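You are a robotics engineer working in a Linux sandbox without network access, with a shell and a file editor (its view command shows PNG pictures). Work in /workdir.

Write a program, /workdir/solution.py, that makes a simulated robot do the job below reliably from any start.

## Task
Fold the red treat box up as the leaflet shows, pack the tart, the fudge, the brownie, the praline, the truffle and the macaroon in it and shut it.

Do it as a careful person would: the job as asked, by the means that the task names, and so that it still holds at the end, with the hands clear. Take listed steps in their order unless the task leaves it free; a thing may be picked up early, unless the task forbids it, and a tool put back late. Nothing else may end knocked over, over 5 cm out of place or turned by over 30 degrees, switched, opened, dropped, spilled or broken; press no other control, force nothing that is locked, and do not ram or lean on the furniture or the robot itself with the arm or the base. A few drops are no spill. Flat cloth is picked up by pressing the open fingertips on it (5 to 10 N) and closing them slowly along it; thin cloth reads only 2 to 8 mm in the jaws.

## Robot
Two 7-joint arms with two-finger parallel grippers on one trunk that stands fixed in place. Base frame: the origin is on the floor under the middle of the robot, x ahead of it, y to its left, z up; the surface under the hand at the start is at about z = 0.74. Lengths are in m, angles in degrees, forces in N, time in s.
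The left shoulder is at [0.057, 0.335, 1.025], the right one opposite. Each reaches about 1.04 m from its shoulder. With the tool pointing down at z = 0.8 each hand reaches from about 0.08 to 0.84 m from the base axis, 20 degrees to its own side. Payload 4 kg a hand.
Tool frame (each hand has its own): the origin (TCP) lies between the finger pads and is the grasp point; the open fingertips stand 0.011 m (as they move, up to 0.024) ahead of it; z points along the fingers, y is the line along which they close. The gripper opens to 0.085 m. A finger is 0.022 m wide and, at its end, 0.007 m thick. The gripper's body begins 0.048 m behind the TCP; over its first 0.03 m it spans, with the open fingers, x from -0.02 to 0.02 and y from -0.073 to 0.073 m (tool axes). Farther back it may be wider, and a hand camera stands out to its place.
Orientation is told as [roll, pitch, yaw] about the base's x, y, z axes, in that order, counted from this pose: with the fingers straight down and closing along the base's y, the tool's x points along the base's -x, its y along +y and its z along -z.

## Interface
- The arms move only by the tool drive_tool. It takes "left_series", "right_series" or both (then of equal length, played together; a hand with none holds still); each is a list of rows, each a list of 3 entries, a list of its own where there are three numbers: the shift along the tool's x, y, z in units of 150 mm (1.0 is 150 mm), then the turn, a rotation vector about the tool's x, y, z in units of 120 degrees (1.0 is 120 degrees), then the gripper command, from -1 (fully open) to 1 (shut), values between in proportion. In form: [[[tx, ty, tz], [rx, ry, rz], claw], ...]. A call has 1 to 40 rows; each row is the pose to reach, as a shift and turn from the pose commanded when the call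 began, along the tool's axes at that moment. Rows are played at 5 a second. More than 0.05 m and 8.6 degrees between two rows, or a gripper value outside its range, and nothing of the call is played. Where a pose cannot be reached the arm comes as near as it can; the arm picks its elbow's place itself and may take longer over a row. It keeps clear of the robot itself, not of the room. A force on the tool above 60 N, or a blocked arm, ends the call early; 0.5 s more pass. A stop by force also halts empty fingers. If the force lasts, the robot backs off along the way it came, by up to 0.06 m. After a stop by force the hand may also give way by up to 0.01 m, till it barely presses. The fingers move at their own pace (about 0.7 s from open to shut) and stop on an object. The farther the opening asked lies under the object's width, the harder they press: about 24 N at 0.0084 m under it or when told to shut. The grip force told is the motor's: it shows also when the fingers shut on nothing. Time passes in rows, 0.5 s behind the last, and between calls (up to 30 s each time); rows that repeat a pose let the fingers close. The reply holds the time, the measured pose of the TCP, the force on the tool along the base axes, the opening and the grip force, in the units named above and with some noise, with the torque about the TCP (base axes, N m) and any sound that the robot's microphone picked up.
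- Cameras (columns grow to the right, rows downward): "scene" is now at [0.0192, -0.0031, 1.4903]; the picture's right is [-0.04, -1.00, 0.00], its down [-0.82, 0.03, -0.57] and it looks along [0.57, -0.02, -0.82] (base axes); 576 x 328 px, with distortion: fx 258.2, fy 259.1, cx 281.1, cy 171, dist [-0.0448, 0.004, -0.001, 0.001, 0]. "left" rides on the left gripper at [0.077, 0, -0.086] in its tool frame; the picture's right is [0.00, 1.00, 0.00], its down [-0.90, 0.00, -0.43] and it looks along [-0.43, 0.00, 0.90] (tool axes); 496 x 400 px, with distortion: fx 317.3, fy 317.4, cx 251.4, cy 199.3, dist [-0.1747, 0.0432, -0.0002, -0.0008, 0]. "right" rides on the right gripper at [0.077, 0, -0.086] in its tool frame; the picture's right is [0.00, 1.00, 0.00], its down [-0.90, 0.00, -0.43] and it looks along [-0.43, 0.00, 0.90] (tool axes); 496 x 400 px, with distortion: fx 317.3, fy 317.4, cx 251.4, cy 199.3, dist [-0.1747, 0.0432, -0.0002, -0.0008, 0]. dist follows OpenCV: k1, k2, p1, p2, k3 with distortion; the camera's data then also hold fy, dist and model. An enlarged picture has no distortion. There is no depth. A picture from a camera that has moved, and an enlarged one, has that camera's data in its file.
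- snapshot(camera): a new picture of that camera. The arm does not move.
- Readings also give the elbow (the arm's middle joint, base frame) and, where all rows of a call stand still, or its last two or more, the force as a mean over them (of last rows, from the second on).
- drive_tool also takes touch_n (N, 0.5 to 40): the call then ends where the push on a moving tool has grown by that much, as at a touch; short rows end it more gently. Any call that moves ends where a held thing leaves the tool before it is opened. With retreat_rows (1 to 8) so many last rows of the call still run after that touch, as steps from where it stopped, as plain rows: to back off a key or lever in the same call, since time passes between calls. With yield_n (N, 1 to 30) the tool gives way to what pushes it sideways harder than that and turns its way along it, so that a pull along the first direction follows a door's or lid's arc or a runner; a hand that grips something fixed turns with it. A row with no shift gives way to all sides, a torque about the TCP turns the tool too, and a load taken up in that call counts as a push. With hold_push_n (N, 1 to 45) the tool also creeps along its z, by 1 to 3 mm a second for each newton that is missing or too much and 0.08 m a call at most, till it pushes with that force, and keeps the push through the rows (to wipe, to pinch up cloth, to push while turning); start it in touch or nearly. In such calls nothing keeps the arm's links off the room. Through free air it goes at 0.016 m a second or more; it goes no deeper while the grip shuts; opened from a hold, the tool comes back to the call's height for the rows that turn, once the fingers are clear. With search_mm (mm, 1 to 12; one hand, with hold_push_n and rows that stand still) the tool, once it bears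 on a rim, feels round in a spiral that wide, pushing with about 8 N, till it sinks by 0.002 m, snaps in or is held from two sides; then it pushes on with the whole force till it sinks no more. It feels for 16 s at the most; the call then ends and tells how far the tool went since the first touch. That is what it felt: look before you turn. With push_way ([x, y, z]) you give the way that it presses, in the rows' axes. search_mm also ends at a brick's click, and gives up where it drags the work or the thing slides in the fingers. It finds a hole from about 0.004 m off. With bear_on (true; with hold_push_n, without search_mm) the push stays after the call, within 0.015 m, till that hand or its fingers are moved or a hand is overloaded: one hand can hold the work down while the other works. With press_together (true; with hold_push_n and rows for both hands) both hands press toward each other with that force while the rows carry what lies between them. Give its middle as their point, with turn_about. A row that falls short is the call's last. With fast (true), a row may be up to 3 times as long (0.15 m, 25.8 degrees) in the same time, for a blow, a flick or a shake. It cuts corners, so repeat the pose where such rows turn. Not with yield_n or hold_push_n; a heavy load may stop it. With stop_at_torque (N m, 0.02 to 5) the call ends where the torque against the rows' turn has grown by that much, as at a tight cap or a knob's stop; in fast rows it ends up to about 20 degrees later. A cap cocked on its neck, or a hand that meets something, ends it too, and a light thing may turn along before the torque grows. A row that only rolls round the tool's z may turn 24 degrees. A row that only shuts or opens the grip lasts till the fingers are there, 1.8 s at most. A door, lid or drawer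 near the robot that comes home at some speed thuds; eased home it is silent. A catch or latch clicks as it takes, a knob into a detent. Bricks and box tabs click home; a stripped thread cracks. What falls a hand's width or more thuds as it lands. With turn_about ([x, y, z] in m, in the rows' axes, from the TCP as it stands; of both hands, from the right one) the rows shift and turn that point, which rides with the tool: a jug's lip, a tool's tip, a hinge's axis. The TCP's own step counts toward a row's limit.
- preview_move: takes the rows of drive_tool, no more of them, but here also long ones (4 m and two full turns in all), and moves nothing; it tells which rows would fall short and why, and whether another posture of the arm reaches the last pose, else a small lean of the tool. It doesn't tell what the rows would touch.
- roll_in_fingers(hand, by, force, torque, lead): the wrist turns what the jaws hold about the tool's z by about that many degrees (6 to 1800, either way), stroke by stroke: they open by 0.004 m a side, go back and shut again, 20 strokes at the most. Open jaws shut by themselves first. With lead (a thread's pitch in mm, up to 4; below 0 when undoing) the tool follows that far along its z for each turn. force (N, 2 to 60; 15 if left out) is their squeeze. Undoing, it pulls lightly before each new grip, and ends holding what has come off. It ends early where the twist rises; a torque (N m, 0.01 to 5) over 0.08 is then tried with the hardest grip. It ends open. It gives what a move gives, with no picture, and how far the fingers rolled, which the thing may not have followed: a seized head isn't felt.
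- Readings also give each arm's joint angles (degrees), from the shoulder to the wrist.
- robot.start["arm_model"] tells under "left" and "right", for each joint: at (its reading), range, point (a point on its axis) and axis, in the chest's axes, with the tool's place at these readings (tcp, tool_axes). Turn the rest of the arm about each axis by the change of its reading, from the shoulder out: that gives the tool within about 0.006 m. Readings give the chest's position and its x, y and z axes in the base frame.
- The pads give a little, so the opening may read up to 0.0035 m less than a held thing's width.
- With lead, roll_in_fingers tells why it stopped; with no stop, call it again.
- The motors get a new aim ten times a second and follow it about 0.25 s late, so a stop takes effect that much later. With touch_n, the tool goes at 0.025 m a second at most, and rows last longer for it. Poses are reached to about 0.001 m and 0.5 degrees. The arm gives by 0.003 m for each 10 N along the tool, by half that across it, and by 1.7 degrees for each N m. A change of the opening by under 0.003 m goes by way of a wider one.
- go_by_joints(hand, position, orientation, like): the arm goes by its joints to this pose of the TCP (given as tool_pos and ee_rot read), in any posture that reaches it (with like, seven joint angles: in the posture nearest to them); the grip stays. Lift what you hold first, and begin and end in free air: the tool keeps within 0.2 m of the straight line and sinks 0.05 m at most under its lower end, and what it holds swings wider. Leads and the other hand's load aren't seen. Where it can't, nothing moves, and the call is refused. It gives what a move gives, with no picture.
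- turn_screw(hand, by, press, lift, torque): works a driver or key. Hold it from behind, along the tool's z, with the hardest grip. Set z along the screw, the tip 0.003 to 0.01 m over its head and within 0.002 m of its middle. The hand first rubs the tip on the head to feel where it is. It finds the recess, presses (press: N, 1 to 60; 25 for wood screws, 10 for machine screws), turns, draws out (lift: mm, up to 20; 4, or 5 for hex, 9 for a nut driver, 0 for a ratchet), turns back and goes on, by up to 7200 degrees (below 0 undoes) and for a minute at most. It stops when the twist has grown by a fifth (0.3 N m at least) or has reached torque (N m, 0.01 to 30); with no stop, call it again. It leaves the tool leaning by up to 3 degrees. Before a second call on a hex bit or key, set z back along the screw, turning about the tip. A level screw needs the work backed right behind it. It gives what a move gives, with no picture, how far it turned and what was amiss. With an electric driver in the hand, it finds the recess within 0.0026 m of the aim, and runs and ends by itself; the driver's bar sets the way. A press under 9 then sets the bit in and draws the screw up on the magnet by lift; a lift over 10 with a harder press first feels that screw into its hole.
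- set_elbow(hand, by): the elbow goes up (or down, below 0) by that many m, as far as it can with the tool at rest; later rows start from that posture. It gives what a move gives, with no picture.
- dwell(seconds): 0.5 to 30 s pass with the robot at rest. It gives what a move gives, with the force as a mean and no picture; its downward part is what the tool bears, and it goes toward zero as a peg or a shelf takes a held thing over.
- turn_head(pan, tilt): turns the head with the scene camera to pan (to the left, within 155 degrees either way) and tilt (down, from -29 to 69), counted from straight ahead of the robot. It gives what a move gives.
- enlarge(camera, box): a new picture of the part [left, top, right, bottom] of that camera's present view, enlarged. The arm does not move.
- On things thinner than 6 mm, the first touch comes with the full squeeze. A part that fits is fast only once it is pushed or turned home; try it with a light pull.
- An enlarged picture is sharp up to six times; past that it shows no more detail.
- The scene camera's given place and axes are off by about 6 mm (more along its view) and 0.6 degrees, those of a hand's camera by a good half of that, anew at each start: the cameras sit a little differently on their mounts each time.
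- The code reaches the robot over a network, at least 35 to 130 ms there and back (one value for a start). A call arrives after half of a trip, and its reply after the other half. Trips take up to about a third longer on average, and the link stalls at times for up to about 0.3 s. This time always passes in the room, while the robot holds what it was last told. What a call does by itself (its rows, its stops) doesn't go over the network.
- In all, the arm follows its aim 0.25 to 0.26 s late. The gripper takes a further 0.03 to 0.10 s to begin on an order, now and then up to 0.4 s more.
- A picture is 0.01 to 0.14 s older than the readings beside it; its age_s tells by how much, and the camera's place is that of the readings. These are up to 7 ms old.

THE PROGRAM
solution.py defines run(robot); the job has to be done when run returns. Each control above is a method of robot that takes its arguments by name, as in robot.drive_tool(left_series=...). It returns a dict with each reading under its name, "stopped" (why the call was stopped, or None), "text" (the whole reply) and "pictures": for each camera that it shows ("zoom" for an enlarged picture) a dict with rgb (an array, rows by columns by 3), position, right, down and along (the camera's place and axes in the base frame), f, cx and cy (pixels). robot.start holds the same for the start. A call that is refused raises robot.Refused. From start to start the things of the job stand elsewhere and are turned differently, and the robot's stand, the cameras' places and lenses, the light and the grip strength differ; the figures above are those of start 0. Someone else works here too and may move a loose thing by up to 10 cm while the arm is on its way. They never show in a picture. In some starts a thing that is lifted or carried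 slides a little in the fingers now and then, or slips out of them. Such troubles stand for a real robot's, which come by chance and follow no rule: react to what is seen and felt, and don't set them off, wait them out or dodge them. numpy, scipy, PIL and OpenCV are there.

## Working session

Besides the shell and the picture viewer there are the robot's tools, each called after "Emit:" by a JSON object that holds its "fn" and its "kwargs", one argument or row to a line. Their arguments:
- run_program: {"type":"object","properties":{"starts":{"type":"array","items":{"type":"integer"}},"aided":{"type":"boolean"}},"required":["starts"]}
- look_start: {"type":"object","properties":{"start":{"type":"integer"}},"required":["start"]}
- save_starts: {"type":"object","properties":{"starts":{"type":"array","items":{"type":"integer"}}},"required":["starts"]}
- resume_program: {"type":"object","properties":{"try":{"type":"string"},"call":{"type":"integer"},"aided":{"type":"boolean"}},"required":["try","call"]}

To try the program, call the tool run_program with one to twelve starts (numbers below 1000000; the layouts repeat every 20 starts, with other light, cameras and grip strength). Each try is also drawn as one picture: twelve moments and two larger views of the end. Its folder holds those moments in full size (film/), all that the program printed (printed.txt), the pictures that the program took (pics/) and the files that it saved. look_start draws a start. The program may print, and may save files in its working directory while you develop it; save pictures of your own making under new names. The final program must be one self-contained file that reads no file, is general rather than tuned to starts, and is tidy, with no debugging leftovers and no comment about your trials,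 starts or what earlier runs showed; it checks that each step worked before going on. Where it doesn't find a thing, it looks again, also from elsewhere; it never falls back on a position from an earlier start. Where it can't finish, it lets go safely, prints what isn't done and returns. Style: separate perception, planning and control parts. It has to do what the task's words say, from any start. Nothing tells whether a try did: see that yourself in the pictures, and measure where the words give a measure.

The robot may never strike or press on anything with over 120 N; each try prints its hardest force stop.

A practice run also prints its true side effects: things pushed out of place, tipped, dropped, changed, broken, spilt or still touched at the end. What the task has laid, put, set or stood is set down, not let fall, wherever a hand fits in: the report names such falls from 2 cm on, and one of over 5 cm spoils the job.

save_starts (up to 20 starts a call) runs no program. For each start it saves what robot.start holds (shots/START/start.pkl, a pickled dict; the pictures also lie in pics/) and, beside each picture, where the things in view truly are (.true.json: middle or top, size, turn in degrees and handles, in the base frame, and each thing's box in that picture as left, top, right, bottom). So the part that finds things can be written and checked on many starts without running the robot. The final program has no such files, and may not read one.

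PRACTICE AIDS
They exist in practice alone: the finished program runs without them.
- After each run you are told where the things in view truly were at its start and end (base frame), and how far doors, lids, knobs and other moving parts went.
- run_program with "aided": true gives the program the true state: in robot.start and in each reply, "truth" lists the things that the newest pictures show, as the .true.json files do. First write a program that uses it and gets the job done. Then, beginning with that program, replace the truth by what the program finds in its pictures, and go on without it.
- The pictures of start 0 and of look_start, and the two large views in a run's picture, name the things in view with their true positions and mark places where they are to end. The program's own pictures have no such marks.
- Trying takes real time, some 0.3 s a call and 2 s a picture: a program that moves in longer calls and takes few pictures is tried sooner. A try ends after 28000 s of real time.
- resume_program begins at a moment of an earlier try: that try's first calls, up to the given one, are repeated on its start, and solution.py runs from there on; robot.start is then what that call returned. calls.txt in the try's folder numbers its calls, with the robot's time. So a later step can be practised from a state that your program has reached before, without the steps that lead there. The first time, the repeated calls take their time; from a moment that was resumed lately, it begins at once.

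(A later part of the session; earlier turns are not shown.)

Emit:
{"fn": "run_program", "kwargs": {
  "starts": [0,1,7,16],
  "aided": true
}}

```text
start 0: the program ran to its end; ended at 28 s after 23 calls; force stops 0; side effects: none; picture: runs/038_start0/film.png
truly, at the start (base frame, m): red treat box middle [0.538, -0.167, 0.741], turned 148.0 degrees; tart middle [0.471, 0.069, 0.749], turned 100.0 degrees; red treat box inside top [0.537, -0.168, 0.743], turned 148.0 degrees; fudge middle [0.694, 0.139, 0.749], turned 10.0 degrees; brownie middle [0.454, 0.295, 0.749], turned 28.0 degrees; praline middle [0.533, 0.162, 0.748], turned 84.0 degrees; truffle middle [0.615, 0.271, 0.753], turned 146.0 degrees; macaroon middle [0.462, 0.179, 0.752], turned 62.0 degrees; red treat box front wall middle [0.603, -0.061, 0.741], turned to -0.0 degrees (shut 90.0, open 0.0); red treat box right side middle [0.436, -0.105, 0.741], turned to 0.0 degrees (shut 90.0, open 0.0); red treat box right front ear middle [0.501, 0.0, 0.741], turned to -0.0 degrees (shut 90.0, open 0.0); red treat box wall top middle [0.619, -0.035, 0.741], turned to -0.0 degrees (shut 90.0, open 0.0); red treat box inner wall middle [0.635, -0.009, 0.741], turned to -0.0 degrees (shut 90.0, open 0.0); red treat box left side middle [0.64, -0.229, 0.741], turned to -0.0 degrees (shut 90.0, open 0.0); red treat box back wall middle [0.473, -0.273, 0.741], turned to -0.0 degrees (shut 90.0, open 0.0); red treat box left front ear middle [0.704, -0.125, 0.741], turned to -0.0 degrees (shut 90.0, open 0.0)
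truly, at the end (base frame, m): red treat box middle [0.522, -0.185, 0.742], turned 163.0 degrees; tart middle [0.471, 0.069, 0.749], turned 100.0 degrees; red treat box inside top [0.521, -0.187, 0.743], turned 163.0 degrees; fudge middle [0.694, 0.139, 0.749], turned 10.0 degrees; brownie middle [0.454, 0.295, 0.749], turned 28.0 degrees; praline middle [0.533, 0.162, 0.748], turned 84.0 degrees; truffle middle [0.615, 0.271, 0.753], turned 146.0 degrees; macaroon middle [0.462, 0.179, 0.752], turned 62.0 degrees; red treat box back wall middle [0.485, -0.304, 0.742], turned to 0.0 degrees (shut 90.0, open 0.0); red treat box front wall middle [0.559, -0.067, 0.741], turned to -0.0 degrees (shut 90.0, open 0.0); red treat box right front ear middle [0.445, -0.033, 0.742], turned to 0.0 degrees (shut 90.0, open 0.0); red treat box wall top middle [0.568, -0.037, 0.742], turned to 0.5 degrees (shut 90.0, open 0.0); red treat box inner wall middle [0.577, -0.008, 0.742], turned to -0.0 degrees (shut 90.0, open 0.0); red treat box left back ear middle [0.599, -0.338, 0.742], turned to 0.2 degrees (shut 90.0, open 0.0); red treat box lid middle [0.45, -0.418, 0.742], turned to -0.0 degrees (shut 90.0, open 0.0); red treat box right back ear middle [0.372, -0.267, 0.742], turned to 0.1 degrees (shut 90.0, open 0.0)
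truly, parts that move: red treat box front wall turns from 90 (shut) to 0 (open) degrees: -0 at the start, -0 to -0 on the way, -0 at the end; red treat box right side turns from 90 (shut) to 0 (open) degrees: 0 at the start, 0 to 0 on the way, 0 at the end; red treat box right front ear turns from 90 (shut) to 0 (open) degrees: -0 at the start, -0 to -0 on the way, 0 at the end; red treat box wall top turns from 90 (shut) to 0 (open) degrees: -0 at the start, -0 to 0.5 on the way, 0.5 at the end; red treat box inner wall turns from 90 (shut) to 0 (open) degrees: -0 at the start, -0 to -0 on the way, -0 at the end; red treat box left side turns from 90 (shut) to 0 (open) degrees: -0 at the start, -0 to -0 on the way, -0 at the end; red treat box back wall turns from 90 (shut) to 0 (open) degrees: -0 at the start, -0 to -0 on the way, 0 at the end; red treat box left front ear turns from 90 (shut) to 0 (open) degrees: -0 at the start, -0 to -0 on the way, 0 at the end

start 1: the program crashed; ended at 4 s after 1 calls; force stops 0; side effects: none; picture: runs/038_start1/film.png
truly, at the start (base frame, m): red treat box middle [0.593, -0.315, 0.741], turned 134.0 degrees; tart middle [0.579, -0.024, 0.749], turned -151.0 degrees; red treat box inside top [0.592, -0.316, 0.743], turned 134.0 degrees; fudge middle [0.484, -0.03, 0.749], turned -93.0 degrees; brownie middle [0.601, 0.083, 0.749], turned -140.0 degrees; praline middle [0.525, 0.28, 0.748], turned 69.0 degrees; truffle middle [0.72, 0.012, 0.753], turned 141.0 degrees; macaroon middle [0.687, 0.158, 0.752], turned -67.0 degrees; red treat box right back ear middle [0.422, -0.314, 0.741], turned to 0.0 degrees (shut 90.0, open 0.0); red treat box right side middle [0.51, -0.229, 0.741],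 turned to 0.0 degrees (shut 90.0, open 0.0); red treat box back wall middle [0.504, -0.401, 0.741], turned to -0.0 degrees (shut 90.0, open 0.0); red treat box right lid wing middle [0.34, -0.408, 0.741], turned to 0.0 degrees (shut 90.0, open 0.0); red treat box right front ear middle [0.599, -0.144, 0.741], turned to 0.0 degrees (shut 90.0, open 0.0); red treat box lid middle [0.418, -0.484, 0.741], turned to -0.0 degrees (shut 90.0, open 0.0); red treat box front wall middle [0.683, -0.228, 0.741], turned to -0.0 degrees (shut 90.0, open 0.0); red treat box left back ear middle [0.588, -0.485, 0.741], turned to 0.0 degrees (shut 90.0, open 0.0)
truly, at the end (base frame, m): red treat box middle [0.593, -0.315, 0.741], turned 134.0 degrees; tart middle [0.579, -0.024, 0.749], turned -151.0 degrees; red treat box inside top [0.592, -0.316, 0.743], turned 134.0 degrees; fudge middle [0.484, -0.03, 0.749], turned -93.0 degrees; brownie middle [0.601, 0.083, 0.749], turned -140.0 degrees; praline middle [0.525, 0.28, 0.748], turned 69.0 degrees; truffle middle [0.72, 0.012, 0.753], turned 141.0 degrees; macaroon middle [0.687, 0.158, 0.752], turned -67.0 degrees; red treat box lid flap middle [0.336, -0.563, 0.741], turned to -0.0 degrees (shut 90.0, open 0.0); red treat box lid middle [0.418, -0.484, 0.741], turned to -0.0 degrees (shut 90.0, open 0.0); red treat box left lid wing middle [0.491, -0.564, 0.741], turned to 0.0 degrees (shut 90.0, open 0.0); red treat box right lid wing middle [0.34, -0.408, 0.741], turned to 0.0 degrees (shut 90.0, open 0.0); red treat box back wall middle [0.504, -0.401, 0.741], turned to -0.0 degrees (shut 90.0, open 0.0); red treat box left back ear middle [0.588, -0.485, 0.741], turned to 0.0 degrees (shut 90.0, open 0.0); red treat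 box right back ear middle [0.422, -0.314, 0.741], turned to 0.0 degrees (shut 90.0, open 0.0)
truly, parts that move: red treat box right back ear turns from 90 (shut) to 0 (open) degrees: 0 at the start, 0 to 0 on the way, 0 at the end; red treat box right side turns from 90 (shut) to 0 (open) degrees: 0 at the start, 0 to 0 on the way, 0 at the end; red treat box back wall turns from 90 (shut) to 0 (open) degrees: -0 at the start, -0 to -0 on the way, -0 at the end; red treat box right lid wing turns from 90 (shut) to 0 (open) degrees: 0 at the start, 0 to 0 on the way, 0 at the end; red treat box right front ear turns from 90 (shut) to 0 (open) degrees: 0 at the start, 0 to 0 on the way, 0 at the end; red treat box lid turns from 90 (shut) to 0 (open) degrees: -0 at the start, -0 to -0 on the way, -0 at the end; red treat box front wall turns from 90 (shut) to 0 (open) degrees: -0 at the start, -0 to -0 on the way, -0 at the end; red treat box left back ear turns from 90 (shut) to 0 (open) degrees: 0 at the start, 0 to 0 on the way, 0 at the end
Traceback (most recent call last):
  File "solution.py", line 246, in run
    H.move(left=[base.pose([0.40, 0.42, 0.27], 45), base.pose([0.36, 0.52, 0.27], 90)], right=[base.pose([0.40, -0.35, 0.27], -45), base.pose([0.36, -0.58, 0.27], -90)]); st('aside')
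    ~~~~~~^^^^^^^^^^^^^^^^^^^^^^^^^^^^^^^^^^^^^^^^^^^^^^^^^^^^^^^^^^^^^^^^^^^^^^^^^^^^^^^^^^^^^^^^^^^^^^^^^^^^^^^^^^^^^^^^^^^^^^^^^^^^^^^^^^^^^^^^^^^^^^^^^^^^^^^^^^^^^^^
  File "solution.py", line 189, in move
    raise Failure("the %s hand did not get where it was sent" % hand)
<run_path>.Failure: the left hand did not get where it was sent

start 7: the program crashed; ended at 23 s after 21 calls; force stops 0; side effects: treats front is still touched; treats back is still touched; picture: runs/038_start7/film.png
truly, at the start (base frame, m): red treat box middle [0.392, -0.073, 0.741], turned 172.0 degrees; tart middle [0.493, 0.206, 0.749], turned 84.0 degrees; red treat box inside top [0.392, -0.075, 0.743], turned 172.0 degrees; fudge middle [0.359, 0.362, 0.749], turned -80.0 degrees; brownie middle [0.243, 0.082, 0.749], turned 68.0 degrees; praline middle [0.385, 0.229, 0.748], turned 122.0 degrees; truffle middle [0.584, 0.225, 0.753], turned 52.0 degrees; macaroon middle [0.283, 0.174, 0.752], turned -164.0 degrees; red treat box left side middle [0.51, -0.089, 0.741], turned to 0.0 degrees (shut 90.0, open 0.0); red treat box left front ear middle [0.526, 0.033, 0.741], turned to -0.0 degrees (shut 90.0, open 0.0); red treat box front wall middle [0.409, 0.05, 0.741], turned to -0.0 degrees (shut 90.0, open 0.0); red treat box wall top middle [0.413, 0.081, 0.741], turned to -0.0 degrees (shut 90.0, open 0.0); red treat box left back ear middle [0.494, -0.21, 0.741], turned to 0.0 degrees (shut 90.0, open 0.0); box leaflet middle [0.711, -0.097, 0.873], turned -86.0 degrees; red treat box back wall middle [0.376, -0.196, 0.741], turned to -0.0 degrees (shut 90.0, open 0.0); red treat box inner wall middle [0.417, 0.111, 0.741], turned to -0.0 degrees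 (shut 90.0, open 0.0)
truly, at the end (base frame, m): red treat box middle [0.391, -0.137, 0.741], turned 176.0 degrees; tart middle [0.493, 0.206, 0.749], turned 84.0 degrees; red treat box inside top [0.391, -0.139, 0.743], turned 176.0 degrees; fudge middle [0.359, 0.362, 0.749], turned -80.0 degrees; brownie middle [0.243, 0.082, 0.749], turned 68.0 degrees; praline middle [0.385, 0.229, 0.748], turned 122.0 degrees; truffle middle [0.584, 0.225, 0.753], turned 52.0 degrees; macaroon middle [0.283, 0.174, 0.752], turned -164.0 degrees; red treat box back wall middle [0.382, -0.261, 0.741], turned to -0.0 degrees (shut 90.0, open 0.0); red treat box front wall middle [0.4, -0.013, 0.741], turned to -0.0 degrees (shut 90.0, open 0.0); red treat box wall top middle [0.402, 0.018, 0.742], turned to 0.9 degrees (shut 90.0, open 0.0); red treat box inner wall middle [0.404, 0.048, 0.742], turned to -0.0 degrees (shut 90.0, open 0.0); red treat box lid middle [0.374, -0.38, 0.741], turned to 0.0 degrees (shut 90.0, open 0.0); red treat box right front ear middle [0.281, -0.006, 0.742], turned to 0.0 degrees (shut 90.0, open 0.0); red treat box right back ear middle [0.264, -0.251, 0.742], turned to 0.1 degrees (shut 90.0, open 0.0); red treat box left back ear middle [0.501, -0.268, 0.742], turned to 0.2 degrees (shut 90.0, open 0.0)
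truly, parts that move: red treat box left side turns from 90 (shut) to 0 (open) degrees: 0 at the start, 0 to 0 on the way, 0 at the end; red treat box left front ear turns from 90 (shut) to 0 (open) degrees: -0 at the start, -0 to -0 on the way, -0 at the end; red treat box front wall turns from 90 (shut) to 0 (open) degrees: -0 at the start, -0 to -0 on the way, -0 at the end; red treat box wall top turns from 90 (shut) to 0 (open) degrees: -0 at the start, -0 to 0.9 on the way, 0.9 at the end; red treat box left back ear turns from 90 (shut) to 0 (open) degrees: 0 at the start, 0 to 0.2 on the way, 0.2 at the end; red treat box back wall turns from 90 (shut) to 0 (open) degrees: -0 at the start, -0 to -0 on the way, -0 at the end; red treat box inner wall turns from 90 (shut) to 0 (open) degrees: -0 at the start, -0 to -0 on the way, -0 at the end; red treat box lid flap turns from 90 (shut) to 0 (open) degrees: 0 at the start, 0 to 0 on the way, 0 at the end
Traceback (most recent call last):
  File "solution.py", line 262, in run
    H.move(**{h: [Pose(box.towards(goal, t).point(loc[h]), H.aim[h].axes) for t in np.linspace(0, 1, 11)[1:]] for h in SHOULDER}, slack=0.04); st('dragged'); log(goal.origin)
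    ~~~~~~^^^^^^^^^^^^^^^^^^^^^^^^^^^^^^^^^^^^^^^^^^^^^^^^^^^^^^^^^^^^^^^^^^^^^^^^^^^^^^^^^^^^^^^^^^^^^^^^^^^^^^^^^^^^^^^^^^^^^^^^^^^^^^^^^^^
  File "solution.py", line 189, in move
    raise Failure("the %s hand did not get where it was sent" % hand)
<run_path>.Failure: the left hand did not get where it was sent

start 16: the program crashed; ended at 3 s after 1 calls; force stops 0; side effects: none; picture: runs/038_start16/film.png
truly, at the start (base frame, m): red treat box middle [0.562, -0.22, 0.742], turned 162.0 degrees; tart middle [0.368, 0.104, 0.749], turned 157.0 degrees; red treat box inside top [0.561, -0.221, 0.743], turned 162.0 degrees; fudge middle [0.384, -0.058, 0.749], turned 59.0 degrees; brownie middle [0.493, 0.031, 0.749], turned -77.0 degrees; praline middle [0.528, 0.202, 0.748], turned 62.0 degrees; truffle middle [0.549, 0.091, 0.753], turned 176.0 degrees; macaroon middle [0.645, 0.111, 0.752], turned -15.0 degrees; red treat box right side middle [0.449, -0.182, 0.742], turned to -0.0 degrees (shut 90.0, open 0.0); red treat box right front ear middle [0.488, -0.066, 0.741], turned to 0.0 degrees (shut 90.0, open 0.0); red treat box front wall middle [0.601, -0.102, 0.741], turned to 0.0 degrees (shut 90.0, open 0.0); red treat box wall top middle [0.611, -0.073, 0.741], turned to 0.0 degrees (shut 90.0, open 0.0); red treat box inner wall middle [0.621, -0.044, 0.741], turned to 0.0 degrees (shut 90.0, open 0.0); red treat box right back ear middle [0.41, -0.298, 0.742], turned to 0.0 degrees (shut 90.0, open 0.0); red treat box back wall middle [0.522, -0.338, 0.742], turned to -0.0 degrees (shut 90.0, open 0.0); red treat box left side middle [0.675, -0.258, 0.742], turned to 0.0 degrees (shut 90.0, open 0.0)
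truly, at the end (base frame, m): red treat box middle [0.562, -0.22, 0.742], turned 162.0 degrees; tart middle [0.368, 0.104, 0.749], turned 157.0 degrees; red treat box inside top [0.561, -0.221, 0.743], turned 162.0 degrees; fudge middle [0.384, -0.058, 0.749], turned 59.0 degrees; brownie middle [0.493, 0.031, 0.749], turned -77.0 degrees; praline middle [0.528, 0.202, 0.748], turned 62.0 degrees; truffle middle [0.549, 0.091, 0.753], turned 176.0 degrees; macaroon middle [0.645, 0.111, 0.752], turned -15.0 degrees; red treat box right lid wing middle [0.38, -0.42, 0.741], turned to 0.0 degrees (shut 90.0, open 0.0); red treat box lid middle [0.485, -0.451, 0.741], turned to 0.0 degrees (shut 90.0, open 0.0); red treat box lid flap middle [0.448, -0.559, 0.742], turned to -0.0 degrees (shut 90.0, open 0.0); red treat box right back ear middle [0.41, -0.298, 0.742], turned to 0.0 degrees (shut 90.0, open 0.0); red treat box back wall middle [0.522, -0.338, 0.742], turned to -0.0 degrees (shut 90.0, open 0.0); red treat box left lid wing middle [0.587, -0.489, 0.741], turned to 0.0 degrees (shut 90.0, open 0.0); red treat box left back ear middle [0.636, -0.374, 0.742], turned to 0.0 degrees (shut 90.0, open 0.0); red treat box right side middle [0.449, -0.182, 0.742], turned to -0.0 degrees (shut 90.0, open 0.0)
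truly, parts that move: red treat box right side turns from 90 (shut) to 0 (open) degrees: -0 at the start, -0 to -0 on the way, -0 at the end; red treat box right front ear turns from 90 (shut) to 0 (open) degrees: 0 at the start, 0 to 0 on the way, 0 at the end; red treat box front wall turns from 90 (shut) to 0 (open) degrees: 0 at the start, 0 to 0 on the way, 0 at the end; red treat box wall top turns from 90 (shut) to 0 (open) degrees: 0 at the start, 0 to 0 on the way, 0 at the end; red treat box inner wall turns from 90 (shut) to 0 (open) degrees: 0 at the start, 0 to 0 on the way, 0 at the end; red treat box right back ear turns from 90 (shut) to 0 (open) degrees: 0 at the start, 0 to 0 on the way, 0 at the end; red treat box back wall turns from 90 (shut) to 0 (open) degrees: -0 at the start, -0 to -0 on the way, -0 at the end; red treat box left side turns from 90 (shut) to 0 (open) degrees: 0 at the start, 0 to 0 on the way, 0 at the end
Traceback (most recent call last):
  File "solution.py", line 246, in run
    H.move(left=[base.pose([0.40, 0.42, 0.27], 45), base.pose([0.36, 0.52, 0.27], 90)], right=[base.pose([0.40, -0.35, 0.27], -45), base.pose([0.36, -0.58, 0.27], -90)]); st('aside')
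    ~~~~~~^^^^^^^^^^^^^^^^^^^^^^^^^^^^^^^^^^^^^^^^^^^^^^^^^^^^^^^^^^^^^^^^^^^^^^^^^^^^^^^^^^^^^^^^^^^^^^^^^^^^^^^^^^^^^^^^^^^^^^^^^^^^^^^^^^^^^^^^^^^^^^^^^^^^^^^^^^^^^^^
  File "solution.py", line 184, in move
    raise Failure(stopped)
<run_path>.Failure: stopped in row 11 (left hand): the arm was blocked (forearm on something outside); the commanded pose is now the measured one
```

```bash
cd /workdir; for d in $(ls -d runs/* | tail -4); do echo $d; cut -c1-230 $d/log.txt; done; ls runs/038*
```

```text
runs/038_start0
aside 3.3 l(361,519,1010)F(0,0,-1)J(-80,15,-59,99,14,73,107) r(360,-580,1008)F(0,-0,-0)J(-45,13,-6,95,1,73,129) [0.538, -0.167, 0.741] 148.0
over 8.4 l(601,-66,950)F(-0,1,-0)J(30,62,-41,23,36,100,46) r(434,-338,952)F(-0,1,0)J(-16,14,-18,104,5,62,86) [0.538, -0.167, 0.741] 148.0
rolled 11.4 l(602,-63,951)F(0,0,-0)J(30,60,-32,24,28,98,-43) r(431,-335,949)F(0,-0,-1)J(-4,13,-3,106,0,61,0) [0.538, -0.167, 0.741] 148.0
elbow 13.6 l(601,-64,951)F(1,-0,0)J(32,60,-24,24,21,98,-41) r(431,-335,949)F(1,0,1)J(-4,13,-3,106,0,61,0) [0.538, -0.167, 0.741] 148.0
low 15.4 l(617,-39,838)F(0,0,0)J(11,56,-44,68,37,56,-54) r(481,-260,837)F(-0,1,-0)J(-8,26,-10,116,-14,31,10) [0.538, -0.167, 0.741] 148.0
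touch left 18.8 l(618,-39,745)F(1,1,0)J(12,62,-39,72,40,45,-56) r(481,-260,755)F(0,0,-1)J(-9,37,-13,120,-16,16,14) [0.538, -0.167, 0.742] 148.0
[0.6179, -0.0394, 0.745] time: 18.8 left_tool_pos: [0.6146, -0.0344, 0.7682] left_ee_rot: [12.1, 7.9, -179.1] left_force: [0.7, 0.8, 0.3] left_wrist_torque: [0.01, 0.02, -0.01] left_gripper_width: 0.0001 left_grip_force: 19.7
touch right 20.2 l(618,-39,745)F(0,0,1)J(12,62,-39,72,40,45,-56) r(481,-261,745)F(1,-0,2)J(-10,38,-13,120,-16,15,15) [0.538, -0.167, 0.742] 148.0
[0.4808, -0.2611, 0.7448] time: 20.2 left_tool_pos: [0.6143, -0.0343, 0.7683] left_ee_rot: [12.0, 7.8, -179.1] left_force: [0.2, 0.5, 0.7] left_wrist_torque: [0.03, -0.01, 0.0] left_gripper_width: 0.0001 left_grip_force: 19.3 
press 23.0 l(618,-39,744)F(0,0,9)J(12,62,-38,72,40,44,-56) r(481,-261,744)F(-1,-0,11)J(-10,39,-13,120,-16,14,15) [0.538, -0.167, 0.741] 148.0
dragged 25.6 l(512,-47,744)F(4,0,7)J(18,53,-33,93,43,31,-72) r(508,-307,744)F(-3,3,11)J(-16,41,-13,114,-13,20,19) [0.523, -0.185, 0.741] 162.0
[0.51, -0.2, 0.74]
up 27.5 l(508,-48,839)F(-0,0,-0)J(14,45,-41,89,36,44,-66) r(509,-310,840)F(1,0,-1)J(-15,28,-12,110,-12,36,15) [0.522, -0.185, 0.742] 163.0
runs/038_start1
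runs/038_start16
runs/038_start7
aside 3.9 l(360,521,1011)F(1,0,-1)J(85,-34,84,102,34,83,84) r(362,-578,1010)F(0,0,1)J(-29,12,13,95,-3,73,133) [0.392, -0.073, 0.741] 172.0
over 8.9 l(407,47,950)F(0,-0,-0)J(175,-38,110,94,36,75,19) r(362,-274,949)F(-1,0,-0)J(2,5,-9,116,1,59,78) [0.392, -0.073, 0.741] 172.0
rolled 11.8 l(410,43,950)F(-0,0,-0)J(175,-39,108,93,38,76,-72) r(365,-270,951)F(-0,-0,0)J(8,5,-3,115,0,59,-12) [0.392, -0.073, 0.741] 172.0
elbow 13.5 l(410,43,950)F(-1,0,-0)J(175,-39,108,93,38,76,-72) r(365,-270,951)F(0,1,-0)J(8,5,-3,115,0,59,-11) [0.392, -0.073, 0.741] 172.0
low 14.9 l(413,77,839)F(0,0,-0)J(161,-46,106,121,63,46,-90) r(376,-182,840)F(1,-0,0)J(8,16,-10,132,-16,22,-3) [0.392, -0.073, 0.741] 172.0
touch left 17.3 l(412,77,745)F(0,1,-1)J(170,-53,122,125,85,36,-108) r(376,-182,755)F(0,0,-0)J(4,32,-16,137,-19,1,2) [0.392, -0.073, 0.742] 172.0
[0.4115, 0.0768, 0.7449] time: 17.3 left_tool_pos: [0.4082, 0.0817, 0.7682] left_ee_rot: [11.9, 7.9, -179.0] left_force: [0.5, 0.6, -0.8] left_wrist_torque: [0.01, -0.02, -0.03] left_gripper_width: 0.0002 left_grip_force: 29.
touch right 18.6 l(412,77,745)F(0,0,0)J(170,-53,122,125,85,36,-108) r(375,-182,745)F(1,-0,1)J(4,34,-17,137,-19,-1,2) [0.392, -0.073, 0.742] 172.0
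[0.3753, -0.182, 0.7449] time: 18.6 left_tool_pos: [0.4084, 0.0817, 0.7684] left_ee_rot: [11.9, 8.0, -179.0] left_force: [0.5, 0.4, 0.1] left_wrist_torque: [0.02, 0.02, -0.03] left_gripper_width: 0.0002 left_grip_force: 28.4 
press 21.3 l(412,77,744)F(-1,0,11)J(170,-53,122,125,86,36,-108) r(375,-182,744)F(-0,0,12)J(3,35,-17,137,-19,-2,2) [0.392, -0.073, 0.741] 172.0
runs/038_start0:
calls.txt
film
film.png
log.txt
pics
printed.txt
solution.py
views.pkl

runs/038_start1:
calls.txt
film
film.png
log.txt
pics
printed.txt
solution.py

runs/038_start16:
calls.txt
film
film.png
log.txt
pics
printed.txt
solution.py

runs/038_start7:
calls.txt
film
film.png
log.txt
pics
printed.txt
solution.py
views.pkl
```

```bash
cd /workdir && ls && cat src/a_geometry.py src/d_control.py src/dev.py
```

```text
__pycache__
my
pics
runs
shots
solution.py
src
start0
"""Fold a roll-end treat box, pack six treats in it and shut it.

Parts: geometry and the model of the box; perception; planning; control; the job's steps.
Box axes: origin under the middle of the floor, y towards the front wall, z up.
"""
import cv2
import numpy as np
from scipy.optimize import least_squares, linear_sum_assignment
from scipy.spatial.transform import Rotation

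# ======================================================================================
# Geometry
# ======================================================================================

UP = np.array([0.0, 0.0, 1.0])
TOOL_DOWN = np.diag([-1.0, 1.0, -1.0])
SHOULDER = {"left": np.array([0.057, 0.335, 1.025]), "right": np.array([0.057, -0.335, 1.025])}
ROUGH_TABLE_HEIGHT = 0.74
MAX_OPENING = 0.085
HALF_FINGER = 0.011
WRIST_TO_TCP = 0.3095
WRIST_REACH = 0.705
GIVE = 0.0006  # m that an arm gives for each N
SPRAWL = 0.4  # share of that by which a hand that presses down strays away from its shoulder


class Failure(Exception):
    """A step did not work."""


def vec(*v):
    return np.array(v, float)


def norm(v):
    return float(np.linalg.norm(v))


def unit(v):
    return np.asarray(v, float) / norm(v)


def cosd(a):
    return np.cos(np.radians(a))


def sind(a):
    return np.sin(np.radians(a))


def wrap(degrees, period=360):
    return (degrees + period / 2) % period - period / 2


def turn(axis, degrees):
    return cv2.Rodrigues(unit(axis) * np.radians(degrees))[0]


def tip_reach(opening):
    """How far the fingertips stand ahead of the TCP."""
    return float(np.interp(opening, [0, 0.02, 0.04, 0.06, 0.075, 0.085],
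                           [0.024, 0.0236, 0.0222, 0.0188, 0.0148, 0.011]))


class Pose:
    """A hand's pose, told by the point midway between its fingertips."""

    def __init__(self, tip, axes, opening=0.0):
        self.tip, self.axes, self.opening = np.asarray(tip, float), axes, opening

    @property
    def tcp(self):
        return self.tip - self.axes[:, 2] * tip_reach(self.opening)

    @property
    def wrist(self):
        return self.tcp - self.axes[:, 2] * WRIST_TO_TCP

    def moved(self, shift):
        return Pose(self.tip + shift, self.axes, self.opening)

    def at_height(self, z):
        return self.moved(UP * (z - self.tip[2]))

    def opened(self, opening):
        return Pose(self.tip, self.axes, opening)


class Frame:
    """A place and heading on the table."""

    def __init__(self, origin, yaw):
        self.origin, self.yaw, self.axes = np.asarray(origin, float), float(yaw), turn(UP, yaw)

    def point(self, p):
        return self.origin + self.way(p)

    def way(self, d):
        return np.asarray(d, float) @ self.axes.T

    def local(self, p):
        return (np.asarray(p, float) - self.origin) @ self.axes

    def tool(self, yaw, lean=(0, 0)):
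        """Tool axes: fingers down, turned by yaw, the wrist leaning so many degrees towards x and y."""
        tilt = cv2.Rodrigues(np.radians([-lean[1], lean[0], 0.0]))[0]
        return self.axes @ tilt @ turn(UP, yaw) @ TOOL_DOWN

    def pose(self, p, yaw=180, lean=(0, 0), opening=0.0):
        return Pose(self.point(p), self.tool(yaw, lean), opening)

    def towards(self, other, share):
        return Frame(self.origin + (other.origin - self.origin) * share,
                     self.yaw + wrap(other.yaw - self.yaw) * share)


# ======================================================================================
# Control
# ======================================================================================

class Hands:
    """Drives the arms along lists of poses and keeps their latest readings."""

    def __init__(self, robot):
        self.robot, self.reply = robot, robot.start
        self.aim = {}
        for hand in SHOULDER:
            width = self.width(hand)
            self.aim[hand] = self.measured(hand, 0.0 if width < 0.012 else min(width, MAX_OPENING))

    def width(self, hand):
        return self.reply[hand + "_gripper_width"]

    def force(self, hand):
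        return np.array(self.reply[hand + "_force"])

    def heard(self, sound):
        return sum(line.count(sound) for line in self.reply["text"].splitlines() if line.startswith("heard"))

    def measured(self, hand, opening):
        axes = Rotation.from_euler("xyz", self.reply[hand + "_ee_rot"], degrees=True).as_matrix() @ TOOL_DOWN
        return Pose(np.array(self.reply[hand + "_tool_pos"]) + axes[:, 2] * tip_reach(opening), axes, opening)

    def _steps(self, hand, way, step):
        a, steps = self.aim[hand], []
        for b in way:
            spin = Rotation.from_matrix(a.axes.T @ b.axes).as_rotvec()
            length = max(norm(b.tip - a.tip), norm(b.tcp - a.tcp))
            only_rolls = length < 1e-5 and norm(spin[:2]) < 1e-5
            count = max(1, int(np.ceil(max(length / step, np.degrees(norm(spin)) / (22 if only_rolls else 8.3)))))
            for t in np.arange(1, count + 1) / count:
                steps.append(Pose(a.tip + (b.tip - a.tip) * t, a.axes @ Rotation.from_rotvec(spin * t).as_matrix(),
                                  a.opening + (b.opening - a.opening) * t))
            a = b
        return steps

    def _rows(self, hand, poses):
        a = self.aim[hand]
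        return [[(a.axes.T @ (p.tcp - a.tcp) / 0.15).tolist(),
                 (np.degrees(Rotation.from_matrix(a.axes.T @ p.axes).as_rotvec()) / 120).tolist(),
                 float(np.clip(1 - 2 * p.opening / MAX_OPENING, -1, 1))] for p in poses]

    def move(self, step=0.045, push=None, slack=0.015, **options):
        """Take the hands named left= and right= through their poses; tell whether the move was cut short.

        Poses count from where a hand is measured to be, so a load that it bears is carried along.
        push is a force to keep up on the way, slack how far a hand may end from its last pose.
        """
        ways = {hand: self._steps(hand, options.pop(hand), step) for hand in SHOULDER if hand in options}
        count = max(map(len, ways.values()))
        ways = {hand: way + way[-1:] * (count - len(way)) for hand, way in ways.items()}
        if push is not None:
            options.update(hold_push_n=norm(push), push_way=(unit(push) @ self.aim[next(iter(ways))].axes).tolist())
        for first in range(0, count, 40):
            part = {hand: way[first:first + 40] for hand, way in ways.items()}
            rows = {hand + "_series": self._rows(hand, way) for hand, way in part.items()}
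            try:
                self.reply = self.robot.drive_tool(**rows, **options)
            except self.robot.Refused as refusal:
                raise Failure("a move was refused: %s" % refusal)
            stopped = self.reply["stopped"]
            self._update({hand: way[-1] for hand, way in part.items()}, stopped)
            if stopped and "touch_n" not in options and "held thing left" not in stopped:
                raise Failure(stopped)
            if stopped:
                return True
            for hand, way in part.items():
                if push is None and norm(self.aim[hand].tip - way[-1].tip) > slack:
                    raise Failure("the %s hand did not get where it was sent" % hand)
        return False

    def _update(self, sent, stopped):
        for hand in SHOULDER:
            last = sent.get(hand, self.aim[hand])
            now = self.measured(hand, last.opening)
            astray = norm(now.axes - last.axes) > 0.04 and norm(self.force(hand)) < 2.5
            self.aim[hand] = now if astray or (stopped and hand in sent) else Pose(now.tip, last.axes, last.opening)

    def call(self, control, **arguments):
        """Use one of the robot's controls that leave the tools where they are."""
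        self.reply = getattr(self.robot, control)(**arguments)
        self._update({}, None)

    def settle(self, hand, pose, tolerance=0.001, tries=2, limit=25.0):
        """Bring a hand that gives way to a light load exactly to a pose."""
        for _ in range(tries):
            if norm(self.aim[hand].tip - pose.tip) > tolerance and norm(self.force(hand)) < limit:
                self.move(**{hand: [pose] * 2}, slack=0.03)

    def touch(self, hand, shift, force=2.0):
        """Move until the tool meets something; tell whether it did."""
        return self.move(**{hand: [self.aim[hand].moved(shift)]}, touch_n=force)

    def press(self, forces, tolerance=2.5, tries=4):
        """Bear on the work with these forces (by hand), making use of the arms' give."""
        for _ in range(tries):
            ways = {}
            for hand, force in forces.items():
                miss = force + self.force(hand)
                inward = unit((SHOULDER[hand] - self.aim[hand].tip) * vec(1, 1, 0))
                if norm(miss) > tolerance:
                    shift = miss * GIVE - inward * miss[2] * GIVE * SPRAWL
                    ways[hand] = [self.aim[hand].moved(shift * share) for share in (0.35, 0.7, 1.0, 1.0)]
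            if not ways:
                return
            self.move(**ways, slack=0.05)


# ---------------- dev only
_log = open('log.txt', 'w')
def log(*a):
    _log.write(' '.join(str(np.round(x,4).tolist() if isinstance(x,np.ndarray) else x) for x in a) + '\n'); _log.flush()
SH={'right side':'rs','left side':'ls','right front ear':'rfe','left front ear':'lfe','right back ear':'rbe','left back ear':'lbe','front wall':'fw','wall top':'wt','inner wall':'iw','back wall':'bw','lid':'lid','right lid wing':'rw','left lid wing':'lw','lid flap':'flap'}
def T_of(r): return {t['name'].replace('red treat box ','').replace('red treat ',''):t for t in r.get('truth',[])}
def fmt(v,k=1): return ','.join(f'{x*k:.0f}' for x in v)
```

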